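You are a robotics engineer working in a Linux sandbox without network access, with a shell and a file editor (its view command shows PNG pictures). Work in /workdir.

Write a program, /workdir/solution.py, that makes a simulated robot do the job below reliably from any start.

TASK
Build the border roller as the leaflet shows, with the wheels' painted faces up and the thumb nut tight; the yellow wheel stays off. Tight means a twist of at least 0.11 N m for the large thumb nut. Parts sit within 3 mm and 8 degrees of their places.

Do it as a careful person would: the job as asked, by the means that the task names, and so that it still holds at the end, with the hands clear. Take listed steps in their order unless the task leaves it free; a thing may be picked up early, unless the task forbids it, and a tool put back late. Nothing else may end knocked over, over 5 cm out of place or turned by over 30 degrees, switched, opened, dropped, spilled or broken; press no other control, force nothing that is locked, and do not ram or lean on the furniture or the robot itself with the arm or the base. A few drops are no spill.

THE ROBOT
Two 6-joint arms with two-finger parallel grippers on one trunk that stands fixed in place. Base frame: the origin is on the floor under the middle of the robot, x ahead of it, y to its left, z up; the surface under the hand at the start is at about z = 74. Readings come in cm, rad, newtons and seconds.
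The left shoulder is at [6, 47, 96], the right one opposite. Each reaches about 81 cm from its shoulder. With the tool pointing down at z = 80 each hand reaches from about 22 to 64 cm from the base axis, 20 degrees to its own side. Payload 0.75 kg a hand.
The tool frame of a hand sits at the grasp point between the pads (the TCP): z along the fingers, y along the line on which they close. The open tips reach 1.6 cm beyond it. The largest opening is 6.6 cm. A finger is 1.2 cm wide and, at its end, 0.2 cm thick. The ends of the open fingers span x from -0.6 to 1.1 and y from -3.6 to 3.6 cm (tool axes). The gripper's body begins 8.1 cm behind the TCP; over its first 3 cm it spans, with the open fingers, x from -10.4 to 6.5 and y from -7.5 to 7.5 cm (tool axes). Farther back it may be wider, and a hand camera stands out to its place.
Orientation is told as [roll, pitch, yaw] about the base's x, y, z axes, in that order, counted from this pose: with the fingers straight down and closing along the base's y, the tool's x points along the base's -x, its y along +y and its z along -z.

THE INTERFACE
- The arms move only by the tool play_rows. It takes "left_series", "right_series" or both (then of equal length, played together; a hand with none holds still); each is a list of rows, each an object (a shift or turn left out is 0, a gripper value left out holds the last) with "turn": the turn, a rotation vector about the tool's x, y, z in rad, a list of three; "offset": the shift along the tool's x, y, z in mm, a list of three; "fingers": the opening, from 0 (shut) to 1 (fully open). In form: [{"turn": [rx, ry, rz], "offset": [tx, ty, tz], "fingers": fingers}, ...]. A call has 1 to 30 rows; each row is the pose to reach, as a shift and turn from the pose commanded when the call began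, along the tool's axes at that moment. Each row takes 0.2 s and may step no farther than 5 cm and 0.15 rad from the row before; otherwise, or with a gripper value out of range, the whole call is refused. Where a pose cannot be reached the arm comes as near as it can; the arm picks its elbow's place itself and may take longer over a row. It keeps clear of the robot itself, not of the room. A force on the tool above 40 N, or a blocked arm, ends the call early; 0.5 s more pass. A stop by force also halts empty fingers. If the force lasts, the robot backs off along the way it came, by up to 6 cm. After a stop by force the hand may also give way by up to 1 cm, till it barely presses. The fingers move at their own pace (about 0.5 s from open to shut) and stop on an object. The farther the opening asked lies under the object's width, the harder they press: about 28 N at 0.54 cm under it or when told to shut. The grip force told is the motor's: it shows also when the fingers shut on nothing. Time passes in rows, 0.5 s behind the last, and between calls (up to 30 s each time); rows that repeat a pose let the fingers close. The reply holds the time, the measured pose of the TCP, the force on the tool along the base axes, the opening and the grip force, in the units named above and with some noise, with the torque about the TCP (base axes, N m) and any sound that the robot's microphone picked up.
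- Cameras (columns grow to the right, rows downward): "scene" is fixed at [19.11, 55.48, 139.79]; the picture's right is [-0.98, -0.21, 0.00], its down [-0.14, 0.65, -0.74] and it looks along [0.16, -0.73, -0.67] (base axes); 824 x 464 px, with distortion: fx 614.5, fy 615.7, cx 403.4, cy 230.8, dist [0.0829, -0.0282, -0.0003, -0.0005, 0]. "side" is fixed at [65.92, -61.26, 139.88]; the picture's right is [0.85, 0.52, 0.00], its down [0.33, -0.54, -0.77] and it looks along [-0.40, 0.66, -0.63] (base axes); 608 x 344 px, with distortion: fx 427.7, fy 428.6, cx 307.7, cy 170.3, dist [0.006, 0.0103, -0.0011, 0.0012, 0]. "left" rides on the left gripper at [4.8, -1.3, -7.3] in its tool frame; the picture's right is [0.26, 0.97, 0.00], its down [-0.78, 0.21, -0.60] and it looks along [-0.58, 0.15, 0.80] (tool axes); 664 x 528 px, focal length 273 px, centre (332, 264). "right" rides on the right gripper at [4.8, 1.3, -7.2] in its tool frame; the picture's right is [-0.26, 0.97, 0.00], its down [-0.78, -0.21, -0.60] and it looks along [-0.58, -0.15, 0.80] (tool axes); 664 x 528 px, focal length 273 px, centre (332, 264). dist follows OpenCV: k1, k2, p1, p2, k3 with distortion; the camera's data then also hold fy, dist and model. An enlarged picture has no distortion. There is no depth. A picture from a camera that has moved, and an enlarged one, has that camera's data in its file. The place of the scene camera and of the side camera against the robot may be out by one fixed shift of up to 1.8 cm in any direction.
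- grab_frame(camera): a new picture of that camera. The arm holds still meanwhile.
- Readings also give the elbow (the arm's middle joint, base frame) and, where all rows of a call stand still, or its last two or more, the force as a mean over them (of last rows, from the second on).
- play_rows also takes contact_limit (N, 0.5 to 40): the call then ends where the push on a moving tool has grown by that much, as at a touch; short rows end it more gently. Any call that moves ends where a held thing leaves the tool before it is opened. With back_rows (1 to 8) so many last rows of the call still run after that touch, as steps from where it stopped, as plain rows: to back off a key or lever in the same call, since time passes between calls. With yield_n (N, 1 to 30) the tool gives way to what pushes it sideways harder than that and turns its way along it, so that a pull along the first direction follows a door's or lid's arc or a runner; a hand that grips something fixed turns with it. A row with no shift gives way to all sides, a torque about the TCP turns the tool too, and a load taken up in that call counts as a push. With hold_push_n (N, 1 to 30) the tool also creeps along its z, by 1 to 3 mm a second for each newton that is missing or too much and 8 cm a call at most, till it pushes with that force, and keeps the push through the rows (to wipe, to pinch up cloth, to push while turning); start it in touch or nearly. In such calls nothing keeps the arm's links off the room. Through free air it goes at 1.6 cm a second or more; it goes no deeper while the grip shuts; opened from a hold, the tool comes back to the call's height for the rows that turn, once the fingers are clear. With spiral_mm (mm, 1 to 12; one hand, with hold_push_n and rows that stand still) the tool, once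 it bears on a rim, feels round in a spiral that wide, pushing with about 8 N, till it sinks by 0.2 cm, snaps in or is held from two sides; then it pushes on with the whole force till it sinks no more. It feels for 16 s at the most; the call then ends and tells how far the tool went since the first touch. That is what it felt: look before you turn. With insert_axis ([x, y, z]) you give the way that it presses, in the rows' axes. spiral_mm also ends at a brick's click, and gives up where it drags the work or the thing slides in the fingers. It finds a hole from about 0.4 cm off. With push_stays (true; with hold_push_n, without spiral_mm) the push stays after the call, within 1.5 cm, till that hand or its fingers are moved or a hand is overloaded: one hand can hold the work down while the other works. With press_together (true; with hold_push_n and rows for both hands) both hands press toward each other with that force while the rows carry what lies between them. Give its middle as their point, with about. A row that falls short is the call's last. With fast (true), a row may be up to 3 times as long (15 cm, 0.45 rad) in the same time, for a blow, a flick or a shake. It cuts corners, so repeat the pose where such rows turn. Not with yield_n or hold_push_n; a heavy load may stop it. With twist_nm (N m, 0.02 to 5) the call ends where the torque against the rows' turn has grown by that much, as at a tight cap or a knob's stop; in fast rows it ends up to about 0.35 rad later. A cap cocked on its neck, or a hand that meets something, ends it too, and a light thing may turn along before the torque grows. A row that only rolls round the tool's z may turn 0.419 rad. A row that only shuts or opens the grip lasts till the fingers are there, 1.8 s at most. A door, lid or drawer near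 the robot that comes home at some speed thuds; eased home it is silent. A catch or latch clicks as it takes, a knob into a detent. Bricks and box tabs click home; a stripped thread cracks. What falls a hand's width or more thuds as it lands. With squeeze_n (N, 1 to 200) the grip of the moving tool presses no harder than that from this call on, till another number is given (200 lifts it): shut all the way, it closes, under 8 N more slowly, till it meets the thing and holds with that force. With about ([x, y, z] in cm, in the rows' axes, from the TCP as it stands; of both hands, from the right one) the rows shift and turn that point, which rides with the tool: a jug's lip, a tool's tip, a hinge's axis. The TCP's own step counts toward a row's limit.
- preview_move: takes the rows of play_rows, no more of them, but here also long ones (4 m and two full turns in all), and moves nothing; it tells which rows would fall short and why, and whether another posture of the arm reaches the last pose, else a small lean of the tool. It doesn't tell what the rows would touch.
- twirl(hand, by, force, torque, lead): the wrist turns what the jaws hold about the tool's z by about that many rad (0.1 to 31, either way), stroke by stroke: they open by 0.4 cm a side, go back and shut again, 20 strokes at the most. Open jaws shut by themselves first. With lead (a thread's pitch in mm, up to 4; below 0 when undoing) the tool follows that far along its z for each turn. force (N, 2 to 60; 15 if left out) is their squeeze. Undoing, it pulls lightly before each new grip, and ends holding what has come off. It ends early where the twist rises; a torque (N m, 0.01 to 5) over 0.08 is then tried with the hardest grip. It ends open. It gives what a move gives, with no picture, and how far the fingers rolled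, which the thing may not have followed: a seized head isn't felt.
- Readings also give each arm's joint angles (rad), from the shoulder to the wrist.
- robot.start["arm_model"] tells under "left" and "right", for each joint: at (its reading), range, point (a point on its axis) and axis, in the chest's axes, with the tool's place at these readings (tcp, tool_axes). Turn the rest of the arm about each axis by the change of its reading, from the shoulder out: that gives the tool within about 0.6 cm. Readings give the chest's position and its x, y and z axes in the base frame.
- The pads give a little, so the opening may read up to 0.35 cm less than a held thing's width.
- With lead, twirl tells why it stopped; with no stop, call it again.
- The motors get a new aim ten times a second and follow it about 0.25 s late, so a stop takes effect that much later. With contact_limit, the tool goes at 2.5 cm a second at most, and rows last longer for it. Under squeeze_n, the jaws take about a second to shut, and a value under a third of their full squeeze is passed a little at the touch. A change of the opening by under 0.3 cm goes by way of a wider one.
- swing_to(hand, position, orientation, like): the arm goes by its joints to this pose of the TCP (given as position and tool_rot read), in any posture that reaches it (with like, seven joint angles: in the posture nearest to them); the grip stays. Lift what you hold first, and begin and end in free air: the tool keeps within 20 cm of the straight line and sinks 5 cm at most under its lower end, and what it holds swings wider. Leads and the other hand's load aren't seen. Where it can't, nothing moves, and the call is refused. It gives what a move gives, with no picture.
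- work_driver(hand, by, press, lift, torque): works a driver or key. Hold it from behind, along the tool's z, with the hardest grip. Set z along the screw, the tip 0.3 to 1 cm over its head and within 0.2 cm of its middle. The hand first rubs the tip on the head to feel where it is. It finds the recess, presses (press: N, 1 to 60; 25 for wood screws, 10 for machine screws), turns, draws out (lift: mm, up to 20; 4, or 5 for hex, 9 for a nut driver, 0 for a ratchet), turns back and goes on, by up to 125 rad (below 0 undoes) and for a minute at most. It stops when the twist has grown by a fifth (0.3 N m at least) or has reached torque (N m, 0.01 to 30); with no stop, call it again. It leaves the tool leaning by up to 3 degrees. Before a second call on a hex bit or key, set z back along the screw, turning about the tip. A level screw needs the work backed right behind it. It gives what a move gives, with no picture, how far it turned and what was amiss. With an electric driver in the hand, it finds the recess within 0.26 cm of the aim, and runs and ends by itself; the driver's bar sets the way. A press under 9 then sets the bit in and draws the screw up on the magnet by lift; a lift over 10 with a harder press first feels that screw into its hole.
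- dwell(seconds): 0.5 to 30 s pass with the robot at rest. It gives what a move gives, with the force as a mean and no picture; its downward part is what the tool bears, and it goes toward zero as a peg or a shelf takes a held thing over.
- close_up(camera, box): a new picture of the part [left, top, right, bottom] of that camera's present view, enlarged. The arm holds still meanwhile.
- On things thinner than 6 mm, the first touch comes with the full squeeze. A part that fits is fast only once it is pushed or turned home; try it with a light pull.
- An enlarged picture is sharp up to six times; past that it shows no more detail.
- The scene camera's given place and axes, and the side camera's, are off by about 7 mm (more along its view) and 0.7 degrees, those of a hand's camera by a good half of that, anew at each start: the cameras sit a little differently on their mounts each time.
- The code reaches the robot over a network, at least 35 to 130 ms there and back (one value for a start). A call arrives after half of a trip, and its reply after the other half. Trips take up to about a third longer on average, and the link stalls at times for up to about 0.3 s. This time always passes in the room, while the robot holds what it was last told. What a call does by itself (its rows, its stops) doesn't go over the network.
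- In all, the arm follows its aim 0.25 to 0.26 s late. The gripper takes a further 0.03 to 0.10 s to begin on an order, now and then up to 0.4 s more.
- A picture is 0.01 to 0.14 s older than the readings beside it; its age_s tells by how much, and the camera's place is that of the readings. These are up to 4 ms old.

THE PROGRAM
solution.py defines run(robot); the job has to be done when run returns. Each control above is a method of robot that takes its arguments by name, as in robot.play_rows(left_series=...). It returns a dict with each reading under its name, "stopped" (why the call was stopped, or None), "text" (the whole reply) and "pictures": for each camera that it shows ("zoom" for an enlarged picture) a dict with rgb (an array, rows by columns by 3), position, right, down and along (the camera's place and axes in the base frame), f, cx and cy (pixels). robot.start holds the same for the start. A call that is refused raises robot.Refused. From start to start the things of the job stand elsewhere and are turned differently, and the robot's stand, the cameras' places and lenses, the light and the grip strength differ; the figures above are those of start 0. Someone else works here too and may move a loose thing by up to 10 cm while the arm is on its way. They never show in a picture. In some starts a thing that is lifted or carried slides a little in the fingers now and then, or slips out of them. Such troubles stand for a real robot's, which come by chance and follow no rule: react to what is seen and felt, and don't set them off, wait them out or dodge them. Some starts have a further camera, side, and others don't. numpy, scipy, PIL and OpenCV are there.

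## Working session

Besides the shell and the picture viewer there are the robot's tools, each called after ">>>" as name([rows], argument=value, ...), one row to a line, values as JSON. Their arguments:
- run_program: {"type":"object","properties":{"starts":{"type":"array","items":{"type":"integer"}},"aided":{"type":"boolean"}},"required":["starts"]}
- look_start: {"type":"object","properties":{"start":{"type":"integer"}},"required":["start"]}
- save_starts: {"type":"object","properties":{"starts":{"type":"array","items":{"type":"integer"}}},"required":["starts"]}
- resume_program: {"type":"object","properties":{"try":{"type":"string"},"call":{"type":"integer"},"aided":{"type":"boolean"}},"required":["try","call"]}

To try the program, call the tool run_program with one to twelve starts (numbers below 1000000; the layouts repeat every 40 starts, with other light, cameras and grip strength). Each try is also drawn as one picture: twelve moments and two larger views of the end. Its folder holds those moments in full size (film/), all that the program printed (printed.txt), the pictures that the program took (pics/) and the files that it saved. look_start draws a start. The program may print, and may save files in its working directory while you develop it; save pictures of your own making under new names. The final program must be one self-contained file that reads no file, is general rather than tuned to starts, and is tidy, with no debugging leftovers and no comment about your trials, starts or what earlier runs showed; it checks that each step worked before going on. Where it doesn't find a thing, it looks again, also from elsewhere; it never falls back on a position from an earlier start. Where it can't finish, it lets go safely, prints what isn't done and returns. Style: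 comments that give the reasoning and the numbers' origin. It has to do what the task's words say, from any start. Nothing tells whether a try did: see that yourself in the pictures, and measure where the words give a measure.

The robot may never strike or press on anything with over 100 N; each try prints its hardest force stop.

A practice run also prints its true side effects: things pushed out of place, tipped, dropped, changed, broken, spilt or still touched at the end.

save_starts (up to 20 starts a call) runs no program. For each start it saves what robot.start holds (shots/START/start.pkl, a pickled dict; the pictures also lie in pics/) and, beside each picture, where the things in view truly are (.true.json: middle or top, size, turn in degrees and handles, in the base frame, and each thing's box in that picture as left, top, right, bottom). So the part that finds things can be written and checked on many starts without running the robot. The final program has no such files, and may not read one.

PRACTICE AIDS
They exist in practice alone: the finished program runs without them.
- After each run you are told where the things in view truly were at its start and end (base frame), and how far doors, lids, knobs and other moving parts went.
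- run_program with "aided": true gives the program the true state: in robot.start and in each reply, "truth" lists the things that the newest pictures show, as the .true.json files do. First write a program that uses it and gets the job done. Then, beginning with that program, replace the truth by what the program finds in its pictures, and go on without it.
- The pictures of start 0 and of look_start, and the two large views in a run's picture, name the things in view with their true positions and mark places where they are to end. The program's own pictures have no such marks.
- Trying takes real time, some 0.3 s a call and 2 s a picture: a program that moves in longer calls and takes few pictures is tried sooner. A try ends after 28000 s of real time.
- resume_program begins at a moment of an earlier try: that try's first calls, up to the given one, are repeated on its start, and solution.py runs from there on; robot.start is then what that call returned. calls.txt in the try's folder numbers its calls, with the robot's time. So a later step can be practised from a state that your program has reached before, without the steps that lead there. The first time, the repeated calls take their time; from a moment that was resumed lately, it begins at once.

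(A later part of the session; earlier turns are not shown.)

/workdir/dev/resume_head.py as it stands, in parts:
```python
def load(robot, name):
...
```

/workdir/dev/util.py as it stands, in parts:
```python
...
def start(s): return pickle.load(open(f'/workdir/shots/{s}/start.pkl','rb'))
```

```bash
cd /workdir; head -12 runs/025_start29/dev.txt | cut -c1-250; python3 - <<'E'
import pickle,numpy as np
np.set_printoptions(precision=1,suppress=True,linewidth=200)
L,V,F=pickle.load(open('runs/025_start29/log.pkl','rb'))
for r in L:
    if 70<r[5]<116:
        print(r[0][0],r[5],r[4],'q',np.round(r[2],2).tolist(),'dq',1000*(r[2]-r[1]),'lag',1000*(r[3]-r[2]),r[6],r[7])
E
```

```text
[58] survey [('blue', [33.0, 17.6]), ('green', [41.8, 12.4]), ('red', [35.1, -19.1]), ('yellow', [50.3, -6.9]), ('spacer', [23.5, -11.4]), ('spacer', [36.0, 24.4]), ('spacer', [55.9, 3.0]), ('nut', [49.4, 3.5]), ('handle', [42.4, 4.0])] -141.0 0.8467
[58]   errors [-0.57 -0.2  -0.06  0.96  1.9  -0.95] [ 0.31  0.8  -5.3 ] [0.51 0.19 0.16]
[58]   errors [ 0.54  0.06  0.39 -1.21  0.11  0.06] [ 0.97  3.58 -0.71] [ 0.21 -0.08 -0.08]
[58] SHIFT to [26.  2.] 60.0 cost 38
[58] PICK handle [42.4  4. ] left -90.0 10.0
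[77]   work [3.08 2.63] 0.54
[78]   work [ 0.16 -0.37] 0.57
[82]   closing [ 0.16  0.16 -0.06]
[83]   grip 0.68
[91]   set down [ 1.42 -2.68 10.17]
[94] THREAD cost 0 -0.0
[94] PICK spacer [36.03 24.44] left -30.0 0.0
r 73.5 19 q [0.67, -0.31, 1.88, 0.02, 1.55, -0.0] dq [-247.2 -277.8  -71.3  229.7  390.7 1794.2] lag [ -1.8 -21.5 -18.    4.3   7.2   2.8] [3.8, 3.7, -3.8] 6.61
l 76.7 13 q [0.84, 0.73, 1.04, 0.11, 1.22, -0.76] dq [ 161.6 1028.6 -846.4  108.4 -333.3 -760. ] lag [  3.  -11.8 -11.6   2.4  -1.4   0.4] [-12.5, 14.0, -0.4] 2.41
l 77.9 2 q [0.83, 0.74, 1.08, 0.11, 1.17, -0.78] dq [ -7.9  13.   33.4   4.2 -52.9 -15.8] lag [-1.1 -6.  -6.3  1.4  5.5  3.4] [1.3, -2.2, 4.7] 2.41
l 79.5 3 q [0.83, 0.8, 1.1, 0.11, 1.1, -0.78] dq [ -0.2  54.4  23.    2.2 -69.9  -2.2] lag [ -1.5 -11.    8.7   3.5  -7.9  -4. ] [2.4, -1.7, 4.3] 2.41
l 80.5 2 q [0.83, 0.81, 1.12, 0.11, 1.06, -0.78] dq [ -0.2  14.9  16.8   1.1 -32.2  -3.9] lag [ -1.1 -13.   10.7   5.3  -8.4  -8.3] [2.5, -2.5, 5.3] 2.41
l 81.6 2 q [0.83, 0.82, 1.12, 0.11, 1.05, -0.79] dq [  0.3   8.4   8.8   0.1 -16.6  -5.4] lag [ -1.7 -13.3  11.4   8.   -9.9  -9.6] [2.4, -3.0, 5.4] 2.41
l 83.0 3 q [0.83, 0.82, 1.13, 0.11, 1.05, -0.79] dq [ 0.  -0.   1.5  0.4 -1.3 -2.3] lag [ -1.7 -13.2   9.8   7.5  -8.7  -7.3] [2.5, -3.3, 7.0] 0.68
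l 84.6 5 q [0.83, 0.79, 1.11, 0.11, 1.1, -0.78] dq [ -0.7 -26.  -14.4  -6.7  57.8  13.9] lag [ -1.  -47.5 -23.9  -0.5   7.6   3.7] [-0.7, 1.6, -7.6] 0.72
l 87.8 13 q [1.2, 0.54, 1.56, -0.15, 0.9, 0.76] dq [ 373.1 -255.8  448.  -254.5 -204.1 1532.3] lag [  4.4 -46.3  -3.6  -5.3   6.6   8. ] [6.5, -14.1, -4.8] 0.7
l 88.9 2 q [1.2, 0.54, 1.55, -0.15, 0.88, 0.76] dq [  0.6   7.2 -13.5  -4.5 -21.7   5.4] lag [  4.   -5.6 -14.2  -4.1  -6.3   6.9] [-4.1, 12.9, 1.5] 0.7
l 89.9 2 q [1.2, 0.56, 1.56, -0.16, 0.85, 0.77] dq [ -0.7  13.   10.2  -7.6 -29.3   7.8] lag [ 4.6  7.2  5.1  0.3 -4.5  4.2] [4.5, -6.5, 12.6] 0.7
l 90.9 2 q [1.2, 0.57, 1.57, -0.16, 0.82, 0.77] dq [ -0.8   9.9  11.9   3.9 -26.5  -0.9] lag [ 5.5 24.   1.9  4.9  2.1  7.2] [3.6, -4.7, 15.4] 0.71
l 92.4 3 q [1.2, 0.57, 1.57, -0.16, 0.82, 0.77] dq [ 0.4  0.1 -0.2 -0.8  0.5  3.9] lag [ 5.  23.9  2.1  5.7  1.6  3.3] [-0.5, -1.9, 1.4] 2.51
l 94.0 5 q [1.22, 0.42, 1.57, -0.15, 0.91, 0.76] dq [  12.8 -145.5    3.7    5.8   93.    -9.6] lag [ -7.8   0.2 -88.5  17.4  80.5 -26.4] [0.7, 0.6, -7.1] 2.51
l 97.8 11 q [0.64, 0.2, 1.96, 0.02, 0.94, 0.08] dq [-580.9 -219.5  392.7  169.2   21.7 -681.4] lag [ 17.1  -7.6 -67.5 -21.7  93.2  35.5] [9.0, -8.4, -4.6] 3.59
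l 99.6 5 q [0.64, 0.42, 1.99, 0.03, 0.64, 0.08] dq [   0.9  217.3   27.7    7.  -297.4   -0.1] lag [ 17.6  -1.9 -47.8 -44.   76.8  55.1] [-7.5, 7.7, 3.8] 3.59
l 101.0 2 q [0.65, 0.46, 1.99, 0.01, 0.62, 0.09] dq [ 10.   40.8  -4.9 -12.6 -23.2  11.1] lag [ 17.2  -2.8 -45.1 -46.   80.7  55.9] [-6.5, 6.0, 4.6] 3.59
l 102.0 2 q [0.65, 0.49, 1.98, 0.0, 0.59, 0.11] dq [  5.8  28.4  -7.  -10.4 -26.   15.1] lag [ 13.9  -4.5 -38.5 -40.   78.2  44.3] [-6.3, 5.7, 3.9] 3.59
l 103.0 2 q [0.65, 0.5, 1.98, -0.0, 0.58, 0.12] dq [  3.   15.8   0.2  -7.1 -13.6   8. ] lag [  6.4  -3.7 -26.2 -34.2  73.7  37.4] [-3.0, 1.3, 9.5] 3.64
l 104.1 2 q [0.65, 0.5, 1.98, -0.0, 0.58, 0.12] dq [-0.2  0.1  0.3  0.  -0.4 -0.2] lag [  3.   -3.7 -25.9 -34.7  74.2  38. ] [-0.9, -2.0, 12.0] 3.58
l 105.1 2 q [0.65, 0.51, 1.98, 0.0, 0.58, 0.11] dq [-1.8  0.4 -0.8  3.8  1.2 -3. ] lag [  1.2  -4.  -24.8 -38.6  73.   41. ] [-7.4, 2.5, 10.6] 3.55
l 106.1 2 q [0.65, 0.51, 1.98, 0.01, 0.58, 0.11] dq [-2.1 -0.3  0.1  5.  -0.2 -1.3] lag [  1.   -9.4 -24.  -43.7  73.2  42.4] [-2.1, -3.7, 10.9] 3.55
l 107.1 2 q [0.65, 0.51, 1.98, 0.01, 0.58, 0.11] dq [-1.2  0.1 -0.1  3.8 -0.2 -4.4] lag [  1.4  -9.5 -23.1 -47.5  73.3  46.8] [-1.7, -3.1, 11.9] 3.55
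l 108.2 2 q [0.65, 0.51, 1.98, 0.01, 0.58, 0.11] dq [ 0.1 -0.1  0.8 -0.5 -1.7  2.5] lag [  1.3  -9.5 -23.1 -47.   75.1  44.2] [0.0, -5.6, 13.5] 3.55
l 109.2 2 q [0.65, 0.5, 1.98, 0.01, 0.58, 0.11] dq [-0.2 -0.1  0.3  0.  -0.1 -0.2] lag [  1.4  -9.4 -23.  -47.   75.2  44.5] [-0.8, -3.6, 12.7] 3.52
l 110.2 2 q [0.65, 0.5, 1.98, 0.01, 0.57, 0.11] dq [-0.2 -0.1  0.3  0.  -0.1 -0.2] lag [  1.7  -9.2 -23.1 -47.1  75.3  44.7] [-1.9, -5.1, 11.2] 3.51
l 112.0 3 q [0.63, 0.51, 1.98, -0.01, 0.57, 0.11] dq [-19.8   1.    1.2 -19.5  -0.8  -0.3] lag [ 21.4 -10.1 -24.3 -27.6  76.2  45. ] [1.0, 3.8, 9.6] 0.0
l 114.3 3 q [0.63, 0.51, 1.98, -0.01, 0.58, 0.11] dq [ 1.8 -0.3 -0.6 -3.6  1.   2.8] lag [ 19.7  -9.9 -23.7 -24.   75.1  42.3] [-1.7, 1.6, -0.4] 1.8
```

```bash
cd /workdir; cp solution.py dev/sol_025.py; awk '$2>88 && $2<99' runs/025_start29/calls.txt; cat > solution.py <<'E'
def run(robot):
    print(robot.start["text"]); print(robot.start.get("stopped"))
E
```

```text
51 88.9 s play_rows
52 89.9 s play_rows
53 90.9 s play_rows
54 92.4 s play_rows
55 94.0 s play_rows
56 97.8 s play_rows
57 97.9 s close_up
```

>>> resume_program(try="025_start29", call=55)

```text
start 29: the program ran to its end; ended at 94 s after 0 calls; force stops 0; side effects: none; picture: runs/026_start29/film.png
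truly, at the start (base frame, cm): roller handle middle [37.0, -0.8, 79.1], turned -141.0 degrees; black spacer middle [24.0, -11.3, 74.4], turned 0.0 degrees; blue wave wheel middle [33.6, 17.6, 74.8], turned 118.0 degrees; black spacer middle [36.6, 24.4, 74.4], turned -170.0 degrees; green tree wheel middle [42.3, 12.3, 74.8], turned -86.0 degrees; black spacer middle [56.4, 2.9, 74.4], turned 66.0 degrees; red hill wheel middle [35.5, -19.1, 74.8], turned -69.0 degrees; large thumb nut middle [49.9, 3.4, 74.7], turned -27.0 degrees; red globe segment middle [35.6, -30.3, 79.9], turned -90.0 degrees; blue globe segment middle [27.4, -30.3, 79.9], turned -90.0 degrees; green globe segment middle [43.8, -30.3, 79.9], turned -90.0 degrees; yellow road wheel middle [50.7, -7.0, 74.8], turned -129.0 degrees; drying board middle [39.7, -30.0, 74.9], turned -90.0 degrees; purple globe segment middle [52.0, -30.3, 79.9], turned -90.0 degrees; globe pillar middle [43.2, -40.5, 84.0], turned 180.0 degrees; south cap middle [29.7, -43.0, 79.3], turned -90.0 degrees
truly, at the end (base frame, cm): roller handle middle [27.5, -5.9, 79.1], turned -80.0 degrees; black spacer middle [24.0, -11.3, 74.4], turned 0.0 degrees; blue wave wheel middle [33.6, 17.6, 74.8], turned 118.0 degrees; black spacer middle [36.6, 24.4, 74.4], turned -170.0 degrees; green tree wheel middle [42.3, 12.3, 74.8], turned -86.0 degrees; black spacer middle [56.4, 2.9, 74.4], turned 66.0 degrees; red hill wheel middle [35.5, -19.1, 74.8], turned -69.0 degrees; large thumb nut middle [49.9, 3.4, 74.7], turned -27.0 degrees; blue globe segment middle [27.4, -30.3, 79.9], turned -90.0 degrees; red globe segment middle [35.6, -30.3, 79.9], turned -90.0 degrees; yellow road wheel middle [50.7, -7.0, 74.8],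 turned -129.0 degrees; green globe segment middle [43.8, -30.3, 79.9], turned -90.0 degrees; south cap middle [29.7, -43.0, 79.3], turned -90.0 degrees; drying board middle [39.7, -30.0, 74.9], turned -90.0 degrees; globe pillar middle [43.2, -40.5, 84.0], turned 180.0 degrees; purple globe segment middle [52.0, -30.3, 79.9], turned -90.0 degrees
clock: 94.1
left_position: [25.8, 0.73, 89.23]
left_tool_rot: [-0.033, -0.216, -0.524]
left_ft_force: [0.5, 0.1, -6.1]
left_moment: [-0.21, -0.18, -0.06]
left_grip_width: 2.51
left_grasp_force: 0.0
left_joint angles: [1.211, 0.466, 0.0, 1.494, -0.133, 0.997, 0.744]
left_elbow: [12.85, 29.21, 119.87]
right_position: [26.95, -29.96, 106.81]
right_tool_rot: [0.025, -0.038, 0.672]
right_ft_force: [3.3, 1.4, -1.4]
right_moment: [0.01, -0.04, 0.01]
right_grip_width: 6.61
right_grasp_force: 0.1
right_joint angles: [0.665, -0.319, 0.0, 1.876, 0.024, 1.546, -0.007]
right_elbow: [2.86, -49.47, 126.52]
left joints allow a turn about the tool's z of: [3.665, -2.269]
chest position: [-0.02, 0.01, 95.99]
chest axes: [[1.0, 0.0, 0.0], [0.0, 1.0, 0.0], [0.0, 0.0, 1.0]]
None
```

```bash
cd /workdir; ls; ls src dev; wc -l src/*.py; cat dev/build.sh; cat dev/run1.py
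```

```text
dev
pics
runs
shots
solution.py
src
start0
dev:
a.txt
arm0.py
b.txt
build.sh
cal.pkl
exp2.py
exp3.py
exp4.py
exp5.py
fit1.py
gstat.py
kin.py
m.png
m_scene0.png
m_scene1.png
mont.py
off.py
pic.py
plans.pkl
pnp.pkl
pnp.py
pp.py
probe2.py
probe3.py
rect.py
resume_head.py
run1.py
run2.py
run3.py
sol_025.py
sv3.png
sv35.png
t1.py
t10.py
t11.py
t12.py
t13.py
t14.py
t14a.txt
t14b.txt
t14m.py
t15.py
t16.py
t17.py
t18.py
t19.py
t2.py
t3.py
t4.py
t5.py
t6.py
t7.py
t8.py
t9.py
tips.pkl
util.py
worlds.pkl

src:
a_base.py
b_see.py
c_find.py
d_plan.py
e_job.py
  320 src/a_base.py
  138 src/b_see.py
  191 src/c_find.py
  299 src/d_plan.py
  506 src/e_job.py
 1454 total
#!/bin/bash
# build.sh RUNFILE : dev build
cd /workdir; cat src/a_base.py src/b_see.py src/c_find.py src/d_plan.py src/e_job.py $@ > solution.py; python3 -c "import ast;ast.parse(open('solution.py').read())"


_run = run
def run(robot):
    try:
        _run(robot)
    finally:
        pickle.dump((LOG, VIEWS, FITS), open("log.pkl", "wb"))
```

```bash
cd /workdir; cat src/a_base.py
```

```text
"""Builds the border roller: spacer, blue, spacer, green, spacer, red wheel, thumb nut.

Lengths are in cm and angles in rad, in the base frame, unless a comment says otherwise.
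"""
from collections import Counter, namedtuple
from contextlib import contextmanager

import cv2
import numpy as np
from scipy import ndimage
from scipy.optimize import least_squares
from scipy.spatial.transform import Rotation

TABLE = 74.0
UP = np.array([0.0, 0.0, 1.0])
TOOL_DOWN = np.diag([-1.0, 1.0, -1.0])   # the tool's axes at roll = pitch = yaw = 0
JOINTS = [0, 1, 3, 4, 5, 6]              # the third joint reading is a dummy
OPENING = 6.6
FINGER_TIP = 1.6                         # how far the tips reach beyond the TCP
WRIST = 20.0                             # how far the wrist lies behind it
PAD_MIDDLE = 0.3                         # the hand cameras show the tips to span tool x = -0.2 to 0.85
import pickle, time, traceback #DEV
np.set_printoptions(precision=2, suppress=True, linewidth=200) #DEV
LOG = []; VIEWS = []; FITS = [] #DEV
def say(*a): print(f"[{LOG[-1][5] if LOG else 0:.0f}]", *a, file=open("dev.txt", "a"), flush=True) #DEV


class Trouble(Exception):
    """The job cannot go on."""


class Setback(Exception):
    """A step did not work; the things have to be looked at afresh."""


def rot(vector):
    return Rotation.from_rotvec(vector).as_matrix()


def rot_vector(matrix):
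    return Rotation.from_matrix(matrix).as_rotvec()


def wrap(angle):
    return (angle + np.pi) % (2 * np.pi) - np.pi


def heading(angle):
    return np.stack([np.cos(angle), np.sin(angle), np.zeros_like(angle)], -1)


def at(xy, height):
    """The point, or points, at that height above the table."""
    xy = np.asarray(xy, float)[..., :2]
    return np.concatenate([xy, np.full_like(xy[..., :1], TABLE + height)], -1)


def flat_distance(a, b):
    return float(np.hypot(a[0] - b[0], a[1] - b[1]))


def line_distance(p, a, b):
    """From p to the line between a and b, seen from above."""
    offset, line = (p - a)[..., :2], (b - a)[..., :2]
    share = np.clip((offset * line).sum(-1) / (line ** 2).sum(-1), 0, 1)
    return np.linalg.norm(offset - share[..., None] * line, axis=-1)


def attitude(yaw, lean=0.0):
    """Tool axes with the jaws closing level, the hand camera facing the heading `yaw`,
    and the fingers leaning towards that heading."""
    yaw, lean = np.broadcast_arrays(yaw, lean)
    along = np.sin(lean)[..., None] * heading(yaw) - np.cos(lean)[..., None] * UP
    across = heading(yaw + np.pi / 2)
    return np.stack([np.cross(across, along), across, along], -1)


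def yaw_of(R):
    return np.arctan2(-R[..., 0, 1], R[..., 1, 1])


# ---------------------------------------------------------------- the arms

class Chain:
    """One arm's kinematics, from robot.start["arm_model"]."""

    def __init__(self, start, side):
        model = start["arm_model"][side]
        chest_axes = np.array(start["chest axes"], float).T
        chest = np.array(start["chest position"], float)
        self.home = np.array(model["at"])[JOINTS]
        self.limits = np.array(model["range"])[JOINTS]
        self.points = np.array(model["point"])[JOINTS] @ chest_axes.T + chest
        self.axes = np.array(model["axis"])[JOINTS] @ chest_axes.T
        self.axes /= np.linalg.norm(self.axes, axis=1)[:, None]
        self.tcp = chest_axes @ np.array(model["tcp"]) + chest
        self.tool = Rotation.from_matrix(chest_axes @ np.array(model["tool_axes"]).T).as_matrix()

    def _links(self, q):
        turns = rot(self.axes * (q - self.home)[:, None])
        R, t, points, axes = np.eye(3), np.zeros(3), [], []
        for point, axis, turn in zip(self.points, self.axes, turns):
            points.append(R @ point + t)
            axes.append(R @ axis)
            t = t + R @ (point - turn @ point)
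            R = R @ turn
        return R @ self.tcp + t, R @ self.tool, np.array(points), np.array(axes)

    def forward(self, q):
        return self._links(q)[:2]

    def inverse(self, p, R, q):
        """Joint angles near q for the pose, and the error left (turns count with the lever
        from wrist to TCP)."""
        for _ in range(60):
            now_p, now_R, points, axes = self._links(q)
            error = np.r_[p - now_p, WRIST * rot_vector(R @ now_R.T)]
            if np.linalg.norm(error) < 1e-4:
                break
            jac = np.vstack([np.cross(axes, now_p - points).T, WRIST * axes.T])
            step = np.linalg.solve(jac.T @ jac + 0.05 * np.eye(6), jac.T @ error)
            q = np.clip(q + step * min(1, 0.3 / np.abs(step).max()), *self.limits.T)
        return q, np.linalg.norm(error)


class Arm:
    """An arm with its hand camera. p and R are the tool's true pose: the readings, put
    right by `errors` (six joint offsets, the camera's shift and its turn on the mount)."""

    # Command minus reading of each joint after it has moved in its minus and in its plus
    # direction. Friction makes the two differ; gravity shifts both at shoulder and elbow.
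    LAG = np.array([[-0.003, -0.048, -0.02, -0.002, -0.003, -0.002], [0.003, -0.008, 0.0, 0.002, 0.003, 0.002]])

    def __init__(self, robot, side):
        self.robot, self.side = robot, side
        self.sign = 1 if side == "left" else -1
        self.chain = Chain(robot.start, side)
        self.shoulder = self.chain.points[1]
        self.errors = np.zeros(12)
        self.lag = self.LAG.copy()
        self._take(robot.start)
        self.command = self.q + self.LAG.mean(0)
        self.anchored = False  # whether `command` is known for sure
        self.picture = robot.start["pictures"][side]
        p, R = self.chain.forward(self.q)
        axes = np.array([self.picture[name] for name in ("right", "down", "along")], float).T
        self.mount_p = R.T @ (self.picture["position"] - p)
        self.mount_R = Rotation.from_matrix(R.T @ axes).as_matrix()
        self.mat_colour = np.ones(3)
        self.clear = None      # where in its picture the open fingers leave the view free

    def _take(self, reply):
        """The pose is read finer than the joints are, so the joints are found from it."""
        self.reply = reply
        p = np.array(reply[self.side + "_position"], float)
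        R = Rotation.from_euler("xyz", reply[self.side + "_tool_rot"]).as_matrix() @ TOOL_DOWN
        self.q = self.chain.inverse(p, R, np.array(reply[self.side + "_joint angles"])[JOINTS])[0]
        self.width = reply[self.side + "_grip_width"]

    @property
    def p(self):
        return self.chain.forward(self.q + self.errors[:6])[0]

    @property
    def R(self):
        return self.chain.forward(self.q + self.errors[:6])[1]

    @property
    def twist(self):
        """The torque against a clockwise turn of the upright tool, in N m."""
        return self.reply[self.side + "_moment"][2]

    def camera_pose(self, q, errors=None):
        errors = self.errors if errors is None else errors
        p, R = self.chain.forward(q + errors[:6])
        return p + R @ (self.mount_p + errors[6:9]), R @ self.mount_R @ rot(errors[9:])

    def outward(self, p):
        """The heading from the shoulder to p."""
        return np.arctan2(p[..., 1] - self.shoulder[1], p[..., 0] - self.shoulder[0])

    def roll(self, p, R):
        """About how far the wrist is rolled in that pose."""
        return wrap(yaw_of(R) - self.outward(p - WRIST * R[..., 2]))

    def joints_for(self, p, R):
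        """Joint readings at which the tool truly has this pose, elbow up."""
        seed = np.array([-self.sign * self.outward(p - WRIST * R[:, 2]), 0.5, 1.2, 0, 1.3, self.sign * self.roll(p, R)])
        q, error = self.chain.inverse(p, R, np.clip(seed, *self.chain.limits.T))
        if error > 0.05:
            raise Setback(f"the {self.side} arm cannot reach {np.round(p, 1)}")
        return q - self.errors[:6]

    def row(self, q):
        """The row that commands these joint angles."""
        (p, R), (base_p, base_R) = self.chain.forward(q), self.chain.forward(self.command)
        return {"offset": (10 * base_R.T @ (p - base_p)).tolist(), "turn": rot_vector(base_R.T @ R).tolist()}

    def reaches(self, p, R):
        """Whether the robot would let the tool go straight down to that pose."""
        rows = [self.row(self.joints_for(p, R) + self.lag[1])]
        return "fall short" not in self.robot.preview_move(**{self.side + "_series": rows})["text"]

    def anchor(self):
        """Rows count from the commanded pose, which is not told: command a known one.
        For free air only."""
        self.command = self.q + self.LAG.mean(0)
        p, R = self.chain.forward(self.command)
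        rpy = Rotation.from_matrix(R @ TOOL_DOWN).as_euler("xyz")
        self._take(self.robot.swing_to(hand=self.side, position=p.tolist(), orientation=rpy.tolist(),
                                       like=self.reply[self.side + "_joint angles"]))
        self.anchored = True

    def play(self, path, opening=None, **options):
        """Commands the joint vectors in `path`, with rows put in between to stay well under
        the limits of 5 cm and 0.15 rad a row."""
        poses, before = [], self.command
        for q in path:
            (p, R), (last_p, last_R) = self.chain.forward(q), self.chain.forward(before)
            count = int(max(np.linalg.norm(p - last_p) / 4, np.linalg.norm(rot_vector(R @ last_R.T)) / 0.135)) + 1
            poses += [before + (q - before) * (step + 1) / count for step in range(count)]
            before = q
        fingers = {} if opening is None else {"fingers": float(min(1, opening / OPENING))}
        for first in range(0, len(poses), 25):
            part = poses[first:first + 25]
            rows = [{**self.row(q), **fingers} for q in part]
            q0 = self.q #DEV
            self._take(self.robot.play_rows(**{self.side + "_series": rows}, **options))
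            self.command = part[-1]
            LOG.append((self.side, q0, self.q, self.command, len(rows), self.reply["clock"], self.reply[self.side + "_ft_force"], self.width)) #DEV
            if self.reply["stopped"]:
                say("STOPPED", self.reply["stopped"], self.p, self.width, self.reply[self.side + "_ft_force"]) #DEV
                self.command, self.anchored = self.q, False
                raise Setback(f"the {self.side} arm was stopped: {self.reply['stopped']}")

    def follow(self, goals, opening=None, learn=True):
        """Takes the joints through `goals`. Each is commanded ahead by its lag for the way
        it goes, and in free air that lag is learnt anew from where the joint comes to rest."""
        path, before, lag, way = [], self.q, self.command - self.q, np.zeros(6)
        for goal in goals:
            way = np.where(np.abs(goal - before) > 3e-4, np.sign(goal - before), way)
            lag = np.where(way > 0, self.lag[1], np.where(way < 0, self.lag[0], lag))
            path.append(goal + lag)
            before = goal
        self.play(path + path[-1:], opening)
        if learn and self.anchored:
            seen = np.clip(self.command - self.q, self.LAG[0] - 0.02, self.LAG[1] + 0.02)
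            self.lag += 0.7 * (seen - self.lag) * np.array([way < 0, way > 0])

    def move(self, p, R=None, pace=2.5, opening=None, learn=True):
        """The TCP goes to p along a straight line, at `pace` cm a row."""
        from_p, from_R = self.p, self.R
        turn = np.zeros(3) if R is None else rot_vector(R @ from_R.T)
        count = int(max(np.linalg.norm(p - from_p) / pace, np.linalg.norm(turn) / 0.1)) + 1
        q, goals = self.q + self.errors[:6], []
        for share in np.arange(1, count + 1) / count:
            q = self.chain.inverse(from_p + share * (p - from_p), rot(share * turn) @ from_R, q)[0]
            goals.append(q - self.errors[:6])
        self.follow(goals, opening, learn)
        if self.verbose: say("     move to", p - TABLE * UP, "err mm", 10 * (self.p - p), "deg", 57.3 * rot_vector(self.R @ (rot(turn) @ from_R).T), "F", self.reply[self.side + "_ft_force"], "w", self.width) #DEV
    verbose = False #DEV

    def settle(self, p, R):
        """Friction scatters the end of a move by up to 0.5 cm. Repeats it, ever less fussily."""
        for tolerance in np.linspace(0.14, 0.35, 8):
            if np.linalg.norm(self.p - p) < tolerance:
                break
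            self.move(p, R)

    def travel(self, p, R, opening=None):
        """A long move through free air, straight in joint space but never below its ends."""
        goal = self.joints_for(p, R)
        count = int(max(np.linalg.norm(p - self.p) / 3, np.abs(goal - self.q).max() / 0.11)) + 1
        goals = []
        for share in np.arange(1, count + 1) / count:
            q = self.q + share * (goal - self.q) + self.errors[:6]
            via_p, via_R = self.chain.forward(q)
            via_p[2] = max(via_p[2], self.p[2] + share * (p[2] - self.p[2]))
            goals.append(self.chain.inverse(via_p, via_R, q)[0] - self.errors[:6])
        self.follow(goals, opening)
        if self.verbose: say("     travel to", p - TABLE * UP, "err mm", 10 * (self.p - p), "deg", 57.3 * rot_vector(self.R @ R.T), "w", self.width) #DEV

    def jaws(self, opening, **options):
        self.play([self.command] * 3, opening, **options)

    def relax(self):
        """Commands the middle of each joint's friction band. The arm stays where it is,
        but no longer tends to creep on in the direction it came."""
        self.play([self.q + self.lag.mean(0)] * 2)

    def roll_to(self, angle, pace, **options):
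        """Turns the last joint alone, to that angle clockwise from its middle as seen along
        the fingers. Returns whether it got there without being stopped."""
        turn = angle + self.sign * self.command[5]
        count = int(abs(turn) / pace) + 1
        rows = [{"turn": [0.0, 0.0, float(turn * step / count)]} for step in [*range(1, count + 1), count]]
        before = self.q
        self._take(self.robot.play_rows(**{self.side + "_series": rows}, **options))
        q0 = before; r = self.reply; say(f"   roll t={r['clock']} q7 {-self.sign * q0[5]:.3f}->{-self.sign * self.q[5]:.3f} of {angle:.3f} M", r[self.side + "_moment"], "F", r[self.side + "_ft_force"], "w", self.width, r[self.side + "_grasp_force"], (r["stopped"] or "")[:70], [l for l in r["text"].split("\n") if "sound" in l or "heard" in l]) #DEV
        if self.reply["stopped"]:
            self.command, self.anchored = np.r_[before[:5], self.q[5]], False
            return False
        self.command = np.r_[self.command[:5], -self.sign * angle]
        return True

    def look(self, centre=None, radius=3.0):
        """A picture of the hand camera, enlarged to a ball round `centre` if that is given."""
        if centre is None:
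            return View(self.robot.grab_frame(camera=self.side)["pictures"][self.side], self)
        c, R = self.camera_pose(self.q)
        x, y, z = (centre - c) @ R
        pic = self.picture
        rows, columns = pic["rgb"].shape[:2]
        z = max(z, 1.0)
        u, v = pic["cx"] + pic["f"] * x / z, pic["cy"] + pic["f"] * y / z
        # Off its axis the wide lens stretches a ball by 1 / cos of the angle.
        half = min(pic["f"] * radius * np.linalg.norm([x, y, z]) / z ** 2, rows / 2)
        u, v = np.clip(u, half, columns - half), np.clip(v, half, rows - half)
        box = [int(u - half), int(v - half), int(u + half), int(v + half)]
        return View(self.robot.close_up(camera=self.side, box=box)["pictures"]["zoom"], self)
```

```bash
cd /workdir; cat src/e_job.py | head -420
```

```text
# ---------------------------------------------------------------- the job

# Survey poses of the left hand (x, y, height above the table, yaw, lean), mirrored for the
# right. Together they see all that the arms reach, and they differ enough in every joint to
# tell the joint offsets apart.
SURVEY = [(32, 20, 30, 0.0, -0.35), (46, 22, 28, 0.0, -0.3), (42, 12, 21, 1.6, -0.15),
          (36, 3, 20, -0.3, 0.15), (28, 20, 20, -1.0, 0.0), (46, 12, 20, -2.0, -0.2),
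          (44, 8, 19, -3.0, -0.35), (30, 22, 22, -2.8, -0.2)]
PARK = (27, 30, 32)
ATTEMPTS = 12

# The nut drops 0.45 cm over the tip before the thread begins, and runs down 0.6 cm more at
# 1 mm a turn. The wrist rolls 3.05 rad either way, so eight strokes do.
NUT_LEAD_IN = 0.45
NUT_SEATED = stack_height(len(ORDER)) + 0.1    # its top; it bears on the axle's shoulder
NUT_GRIP = FINGER_TIP - 0.9                    # the TCP over its top: the tips stay 0.5 cm off the wheel
STROKE = 2.6
# The twist read includes about 0.05 N m of the wrist's friction and as much of noise, so
# TWIST_ENOUGH, read twice running, leaves a margin over the 0.11 N m asked. The turning goes
# on to TWIST_AIM unless the fingers slip on the knurl, and never past TWIST_MOST.
TWIST_ENOUGH, TWIST_AIM, TWIST_MOST = 0.22, 0.28, 0.38

Load = namedtuple("Load", "arm thing hold R")    # a thing in the hand, and how it was picked


def grip(arm, shape, **options):
    """Shuts the fingers, waiting again if they are late, and checks what they hold. The pads
    give by up to 0.35 cm."""
    for _ in range(3):
        arm.jaws(0, **options)
        if arm.width < 2 * shape.radius + 0.1:
            break
    say("  grip", arm.width) #DEV
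    if not -0.6 < arm.width - 2 * shape.radius < 0.3:
        raise Setback("the fingers did not close on the part")


def draw_back(R):
    """A camera that leans by over 12 degrees would look past what is straight below it, so
    for a look the hand draws back by this much for each cm of its height."""
    return min(0, R[2, 0] + 0.2) * heading(yaw_of(R))


class Job(Planner):
    def __init__(self, robot):
        super().__init__([Arm(robot, "left"), Arm(robot, "right")])
        self.robot = robot
        self.busy = list(self.arms)     # the arms that are not parked
        self.holder = None              # the arm that holds the handle
        self.load = None
        self.sightings = []
        self.surveys = 0
        self.tight = False

    # ---- getting about

    def rise(self, arm):
        lack = TABLE + TRAVEL_HEIGHT + FINGER_TIP - arm.p[2]
        if lack > 1:
            arm.move(arm.p + lack * UP)

    def park(self, arm):
        self.rise(arm)
        p = at((PARK[0], arm.sign * PARK[1]), PARK[2])
        arm.travel(p, attitude(arm.outward(p)))
        self.busy.remove(arm)

    def go_over(self, arm, p, R, opening=None):
        """Brings the hand over p at the travel height, or to p if that is higher."""
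        other = self.other_arm(arm)
        if other in self.busy and other is not self.holder:
            self.park(other)
        if arm not in self.busy:
            self.busy.append(arm)
        self.rise(arm)
        arm.travel(at(p, max(p[2] - TABLE, TRAVEL_HEIGHT + FINGER_TIP)), R, opening)

    @contextmanager
    def trying(self, arm, p, R):
        """Notes the pose of a step that goes wrong, so that another is preferred next time."""
        try:
            yield
        except Setback:
            self.room.failed.append((arm, p, R))
            raise

    # ---- looking

    def survey(self):
        """Looks the table over with both hands, calibrates them and finds the things. The
        poses shift from one survey to the next."""
        views, shift = [], self.surveys % 3
        self.surveys += 1
        for arm in self.arms:
            for x, y, height, yaw, lean in SURVEY:
                p = at((x - 2 * shift, arm.sign * (y + 3 * shift)), height + 2 * shift)
                self.go_over(arm, p, attitude(arm.sign * (yaw + 0.2 * shift), lean), OPENING)
                views.append(arm.look())
            if arm.clear is None:
                learn_camera(arm, views[-len(SURVEY):])
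        pickle.dump((self.robot.start, [(v.arm.side, v.q, dict(rgb=v.raw, f=v.f, cx=v.middle[0], cy=v.middle[1])) for v in views]), open(f"survey{self.surveys}.pkl", "wb")) #DEV
        loose = [kind for kind in PAINTS if kind not in ORDER[:self.built]]
        seen = []
        for find in (lambda: find_wheels(views, loose), lambda: find_small_parts(views, plan_view(views))):
            new = find()
            self.sightings = calibrate(self.arms, self.sightings + new)
            seen += [s for s in new if any(s is kept for kept in self.sightings)]
            for view in views:
                view.update()
        plan = plan_view(views)
        handle = find_handle(views, plan)
        for view in views:
            view.raw = view.rgb = None    # later calibrations need only their poses
        if handle is None:
            raise Setback("the handle is not to be seen")
        self.handle = handle
        self.parts = [part for part in dict.fromkeys(s.thing for s in seen)
                      if flat_distance(part.p, handle.p) > HEAD.radius]
        self.room = self.room or Room(plan, self.others())
        self.room.widen(self.others())
        say("survey", [(t.kind, t.p[:2].round(1).tolist()) for t in self.others()], np.degrees(self.handle.way).round(), find_handle.score, round(calibrate.rms, 2), [round(float(v), 1) for v in list(vars(self.room).values())[1:]]) #DEV
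        for a in self.arms: say("  errors", a.errors[:6] * 57.3, a.errors[6:9] * 10, a.errors[9:] * 57.3) #DEV

    def missing(self):
        """The parts still to go on that were not found on the table."""
        return list((Counter(ORDER[self.built:]) - Counter(part.kind for part in self.parts)).elements())

    def take_stock(self):
        """Surveys, twice if a part does not show. One that is missing may have got onto the axle."""
        for _ in range(2):
            self.survey()
            if self.surveys > 1 and self.built < len(ORDER) and ORDER[self.built] in self.missing():
                costs = np.array([self.look_costs(arm, self.handle.p) for arm in self.arms])
                side, yaw = cheapest(costs)
                if costs.min() < IMPOSSIBLE and self.next_is_on(self.arms[side], ATTITUDES[0, yaw]):
                    self.built += 1
            if not self.missing():
                break

    def find_part(self, arm, part, reach):
        """Looks whether the part is still within `reach` of its place, and notes where."""
        view = arm.look(part.p, part.shape.radius + reach + 0.5)
        centre, _, match = view.fit(part.shape, part.p, reach)
        say("  find", part.kind, 10 * (centre - part.p)[:2], round(match, 2), view.kind_at(part.shape, centre)) #DEV
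        if match < 0.4 or view.kind_at(part.shape, centre) != part.kind:
            raise Setback(f"the {part.kind} part is not where it was")
        part.p = centre

    def find_work(self, view, reach):
        """Finds the handle by the widest face that shows from above: the last wheel's, or
        else the handle's head."""
        count = self.built // 2 * 2
        expected = at(self.handle.p, stack_height(count))
        centre, _, match = view.fit(STACKED_WHEEL if count else HEAD, expected, reach)
        say("  work", 10 * (centre - expected)[:2], round(match, 2)) #DEV
        if match < 0.42:
            raise Setback("the handle is not where it was")
        self.handle.p = at(centre, AXLE.height)

    def look_down(self, arm, R):
        """A view straight down the axle, with the tool upright at the yaw of R."""
        R = attitude(yaw_of(R))
        p = self.handle.p - R @ view_offset(arm)
        self.go_over(arm, p + UP, R)
        arm.move(p, R)
        return arm.look(self.handle.p, 3.0)

    def find_tip(self, arm, R):
        """The axle's tip is small, so the work under it is found first."""
        view = self.look_down(arm, R)
        with self.trying(arm, arm.p, arm.R):
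            self.find_work(view, 1.5)
            tip, _, match = view.fit(AXLE, self.handle.p, 0.3)
            say("  tip", 10 * (tip - self.handle.p)[:2], round(match, 2)) #DEV
            if match < 0.3:
                raise Setback("the axle's tip is not to be seen")
        self.handle.p = tip

    def next_is_on(self, arm, R):
        """Whether the next part sits round the axle at its height, a wheel with its paint up.
        From above, the height shows only in the size, to about 0.3 cm."""
        kind = ORDER[self.built]
        expected = at(self.handle.p, NUT_SEATED + 0.4 if kind == "nut" else stack_height(self.built + 1))
        view = self.look_down(arm, R)
        centre, _, match = view.fit(STACKED[kind], expected, 0.8, 0.6)
        say("  on?", kind, 10 * (centre - expected), round(match, 2), view.kind_at(SHAPES[kind], centre)) #DEV
        return match > 0.4 and view.kind_at(SHAPES[kind], centre) == kind

    def find_in_hand(self, arm, shape, expected):
        """The middle of the held part's top face and its axis, in the tool's frame."""
        centre, axis = arm.p + arm.R @ expected[0], arm.R @ expected[1]
        view = arm.look(centre, shape.radius + 0.9)
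        # Edges behind the part can lead a wide search astray, so a narrow one competes with it.
        fits = [view.fit(shape, centre, 0.7 * share, 0.6 * share, 0.3 * share, axis) for share in (0.15, 0.45, 1)]
        centre, axis, match = max(fits, key=lambda fit: fit[2])
        found = arm.R.T @ (centre - arm.p), arm.R.T @ axis
        say("  in hand", 10 * (found[0] - expected[0]), 57.3 * (found[1] - expected[1]), round(match, 2), "at", found[0], "w", arm.width) #DEV
        if match < 0.5:
            raise Setback("the part does not sit well in the fingers")
        self.load = self.load._replace(hold=found)
        return found

    def find_way(self, arm):
        """Looks across the handle's far end, 2.8 cm wide, for its heading."""
        step = np.radians(0.5)
        turns = step * np.arange(-40, 41)
        points = at(self.handle.p, 1.2) + np.linspace(12, 16, 9)[:, None, None] * heading(self.handle.way + turns)
        brown = np.median(hue_distance(arm.look().sample(points), BROWN), axis=0) < 0.2
        say("  way", "".join(".#"[int(b)] for b in brown), np.degrees(turns[brown].mean())) #DEV
        if not 2 < step * brown.sum() * HOLD_AT < 4:
            raise Setback("the handle's far end is not where it was")
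        self.handle.way += turns[brown].mean()

    def find_nut(self, arm, height, reach):
        """The middle of the nut's top, on the axle. The work gives a little in the hand that
        holds it, so its place is noted anew."""
        expected = at(self.handle.p, height)
        top, _, match = arm.look(expected, NUT.radius + reach + 0.4).fit(NUT, expected, reach, 0.6)
        say("  nut", 10 * (top - at(self.handle.p, NUT_SEATED)), round(match, 2)) #DEV
        if match < 0.5:
            raise Setback("the nut is not on the axle")
        self.handle.p = at(top, AXLE.height)
        return top

    # ---- handling

    def close_on(self, arm, shape, p, R):
        """Comes down to p in ever shorter steps, each of which corrects the last, and grips."""
        for height in (1.8, 0.7):
            arm.move(p + height * UP, R)
        arm.settle(p, R)
        say("  closing", 10 * (arm.p - p)) #DEV
        grip(arm, shape)

    def approach(self, arm, thing, R):
        """Comes down over the thing with open fingers, finding it from afar and from near."""
        offset, back = grip_offset(thing.shape, R), draw_back(R)
        self.go_over(arm, thing.p + offset + TRAVEL_HEIGHT * back, R, jaw_opening(thing.shape))
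        if thing is self.handle:
            self.find_work(arm.look(at(thing.p, stack_height(self.built)), 5.0), 2.0)
            arm.move(thing.p + offset + 5.5 * UP + AXLE.height * back, R)
            self.find_work(arm.look(at(thing.p, stack_height(self.built)), 3.5), 0.8)
        else:
            self.find_part(arm, thing, 2.0)
            if back.any():
                self.go_over(arm, thing.p + offset, R)
            arm.move(thing.p + offset + 3.5 * UP, R)
            self.find_part(arm, thing, 0.8)

    def pick(self, arm, thing, R):
        """Grips the thing. Returns its hold: its top's middle and its axis in the tool's frame."""
        say("PICK", thing.kind, thing.p[:2], arm.side, np.degrees(yaw_of(R)).round(), np.degrees(np.arcsin(-R[2, 0])).round()) #DEV
        offset = grip_offset(thing.shape, R)
        with self.trying(arm, thing.p + offset, R):
            self.approach(arm, thing, R)
            # The robot keeps off its platform by its own readings, which are some millimetres
            # out. Right next to it, the 1.2 cm wide fingers may have to grip off the middle.
            for shy in (0, 0.15, 0.3):
                p = thing.p + offset + (shy, 0, 0)
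                if arm.reaches(p - (0.1, 0, 0), R):
                    break
                say("  shy", shy) #DEV
            else:
                raise Setback(f"the fingers cannot get at the {thing.kind} part")
            self.close_on(arm, thing.shape, p, R)
        self.load = Load(arm, thing, (arm.R.T @ (thing.p - arm.p), arm.R.T @ UP), R)
        return self.load.hold

    def upright(self, hold, R):
        """The tool axes nearest to R with which the held part stands upright."""
        return rot(np.cross(R @ hold[1], UP)) @ R

    def bring(self, arm, hold, top, R, **options):
        """Moves the held thing's top to that point. Returns how far it is off."""
        arm.move(top - R @ hold[0], R, **options)
        return arm.p + arm.R @ hold[0] - top

    def let_go(self, arm):
        self.load = None
        arm.jaws(arm.width + 1.8)
        self.rise(arm)

    def set_down(self, spot, R):
        """Sets the load down. The handle travels just high enough to clear the parts."""
        arm, thing, hold, _ = self.load
        top = at(spot, thing.shape.height)
        if thing is self.handle:
            self.bring(arm, hold, at(arm.p + arm.R @ hold[0], AXLE.height + 3), arm.R, pace=1.0)
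            self.bring(arm, hold, top + 3 * UP, R, pace=1.5)
        else:
            self.go_over(arm, top - R @ hold[0], R)
        R = self.upright(hold, R)
        for height in (2.0, 0.8, -0.1):
            miss = self.bring(arm, hold, top + height * UP, R, learn=height > 0)
        say("  set down", 10 * miss) #DEV
        thing.p = at(top + miss, thing.shape.height)
        self.let_go(arm)

    def shift(self, carry):
        """Takes the handle or a part to another spot on the table."""
        say("SHIFT to", carry.spot[:2], np.degrees(wrap(yaw_of(carry.put_R) - yaw_of(carry.pick_R))).round(), "cost", round(carry.cost)) #DEV
        self.pick(carry.arm, carry.thing, carry.pick_R)
        self.set_down(carry.spot, carry.put_R)
        carry.thing.way += yaw_of(carry.put_R) - yaw_of(carry.pick_R)

    def enter(self, R):
        """Brings the load's hole over the axle's tip and lowers it. Returns the tool's axes
        if it went on, and None if it came to rest on the tip."""
        arm, part, hold, _ = self.load
        self.find_tip(arm, R)
        entry = self.handle.p + part.shape.height * UP
        self.bring(arm, hold, entry + 2.2 * UP, self.upright(hold, R))
        hold = self.find_in_hand(arm, part.shape, hold)
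        R = self.upright(hold, R)
        for height in (1.3, 0.8, 0.4):
            miss = self.bring(arm, hold, entry + height * UP, R)
        say("  aimed", 10 * miss) #DEV
        for depth in (0.0, 0.3, 0.6) if part.kind == "nut" else (0.5, 1.0):
            miss = self.bring(arm, hold, entry - depth * UP, R, pace=0.5, learn=False)
            say("    depth", depth, 10 * miss, arm.reply[arm.side + "_ft_force"]) #DEV
        # A part that rests on the tip holds the hand up, or else gives way in the fingers.
        hold = self.find_in_hand(arm, part.shape, hold)
        sunk = entry[2] - (arm.p + arm.R @ hold[0])[2]
        say("    sunk", round(10 * sunk, 1)) #DEV
        return R if sunk > (NUT_LEAD_IN if part.kind == "nut" else depth) / 2 else None

    def thread(self, carry):
        """Puts a part on the axle: a ring down to the stack, the nut down to the thread."""
        say("THREAD cost", round(carry.cost), np.degrees(yaw_of(carry.put_R)).round()) #DEV
        arm, part = carry.arm, carry.thing
        hold = self.pick(arm, part, carry.pick_R)
        self.rise(arm)
        self.find_in_hand(arm, part.shape, hold)
        for _ in range(3):
            R = self.enter(carry.put_R)
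            if R is not None:
                break
        else:
            raise Setback(f"the {part.kind} part does not go over the axle")
        hold, self.load = self.load.hold, None      # the axle holds it now
        if part.kind != "nut":
            seat = at(self.handle.p, stack_height(self.built + 1) + 0.2)
            for depth, pace in ((1.8, 0.5), (2.6, 0.5), (AXLE.height, 1.5)):
                top = np.maximum(self.handle.p + (part.shape.height - depth) * UP, seat)
                miss = self.bring(arm, hold, top, R, pace=pace, learn=False)
                say("    down", 10 * miss) #DEV
                if miss[2] > 0.7 or top[2] == seat[2]:
                    break
        self.let_go(arm)
        self.parts.remove(part)
        if not self.next_is_on(arm, R):
            raise Setback(f"the {part.kind} part is not on the axle")
        self.built += 1

    def hold_handle(self, arm):
        """Grips the handle's far end, so that the work cannot turn along with the nut."""
        handle = self.handle
        lean = self.hold_costs(arm, handle.p, handle.way).argmin()
        say("HOLD", arm.side, np.degrees(HOLD_LEANS[lean])) #DEV
        p, R = (values[lean] for values in hold_poses(handle.p, handle.way))
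        self.go_over(arm, p + TRAVEL_HEIGHT * draw_back(R), R, OPENING)
        self.find_way(arm)
        p, R = (values[lean] for values in hold_poses(handle.p, handle.way))
        self.go_over(arm, p, R)
        arm.move(p + 4 * UP, R)
        self.close_on(arm, GRIP, p, R)
        arm.relax()
        self.holder = arm

    def reach_nut(self, arm):
        """Comes down from free air until the open fingers stand round the nut."""
        R = attitude(arm.outward(self.handle.p) + STROKE)
        self.go_over(arm, self.handle.p, R, jaw_opening(NUT))
        arm.anchor()
        top = self.find_nut(arm, NUT_SEATED + 0.3, 1.2)
        for height in (2.5, 1.0, 0.3):
            arm.move(top + (NUT_GRIP + height) * UP, R)
        return top

    def grip_nut(self, arm, top, squeeze):
        """Rolls the open fingers back and grips the nut afresh. Returns where its top is."""
        arm.relax()
        arm.roll_to(-STROKE, 0.4)
        top = self.find_nut(arm, top[2] - TABLE, 0.6)
        arm.settle(top + NUT_GRIP * UP, attitude(yaw_of(arm.R)))
        say("   moved", 10 * (arm.p - top - NUT_GRIP * UP)) #DEV
        arm.relax()
        grip(arm, NUT, squeeze_n=squeeze)
        return top

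    def run_down(self, arm):
        """Turns the nut stroke by stroke until the twist rises. The grip is light, but firm
        enough for twice the twist that ends the stroke."""
        top = self.reach_nut(arm)
        for _ in range(12):
            last, top = top, self.grip_nut(arm, top, 20)
            if top[2] > last[2] - 0.03 and top[2] - TABLE > NUT_SEATED + 0.3:
                # The thread has not taken yet: bear on it with a few newtons.
                arm.move(arm.p - 0.15 * UP, learn=False)
            free = arm.roll_to(STROKE, 0.3, twist_nm=0.1)
            if arm.width < NUT.radius:
                raise Setback("the fingers slipped off the nut")
            arm.jaws(jaw_opening(NUT))
            if not free:
                return
        raise Setback("the nut does not run down")

    def tighten(self, arm):
        """Turns the nut in small steps with the hardest grip. Returns whether it is tight."""
        top = self.grip_nut(arm, self.reach_nut(arm), 200)
        twists = [0.0, 0.0]
        if top[2] - TABLE < NUT_SEATED + 0.4:
            for step in range(1, 25):
                if not arm.roll_to(-STROKE + 0.03 * step, 0.1):
                    break
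                twists.append(arm.twist)
                if (twists[-1] > TWIST_MOST or min(twists[-2:]) > TWIST_AIM
                        or sum(twist > TWIST_ENOUGH for twist in twists) > 5):
```

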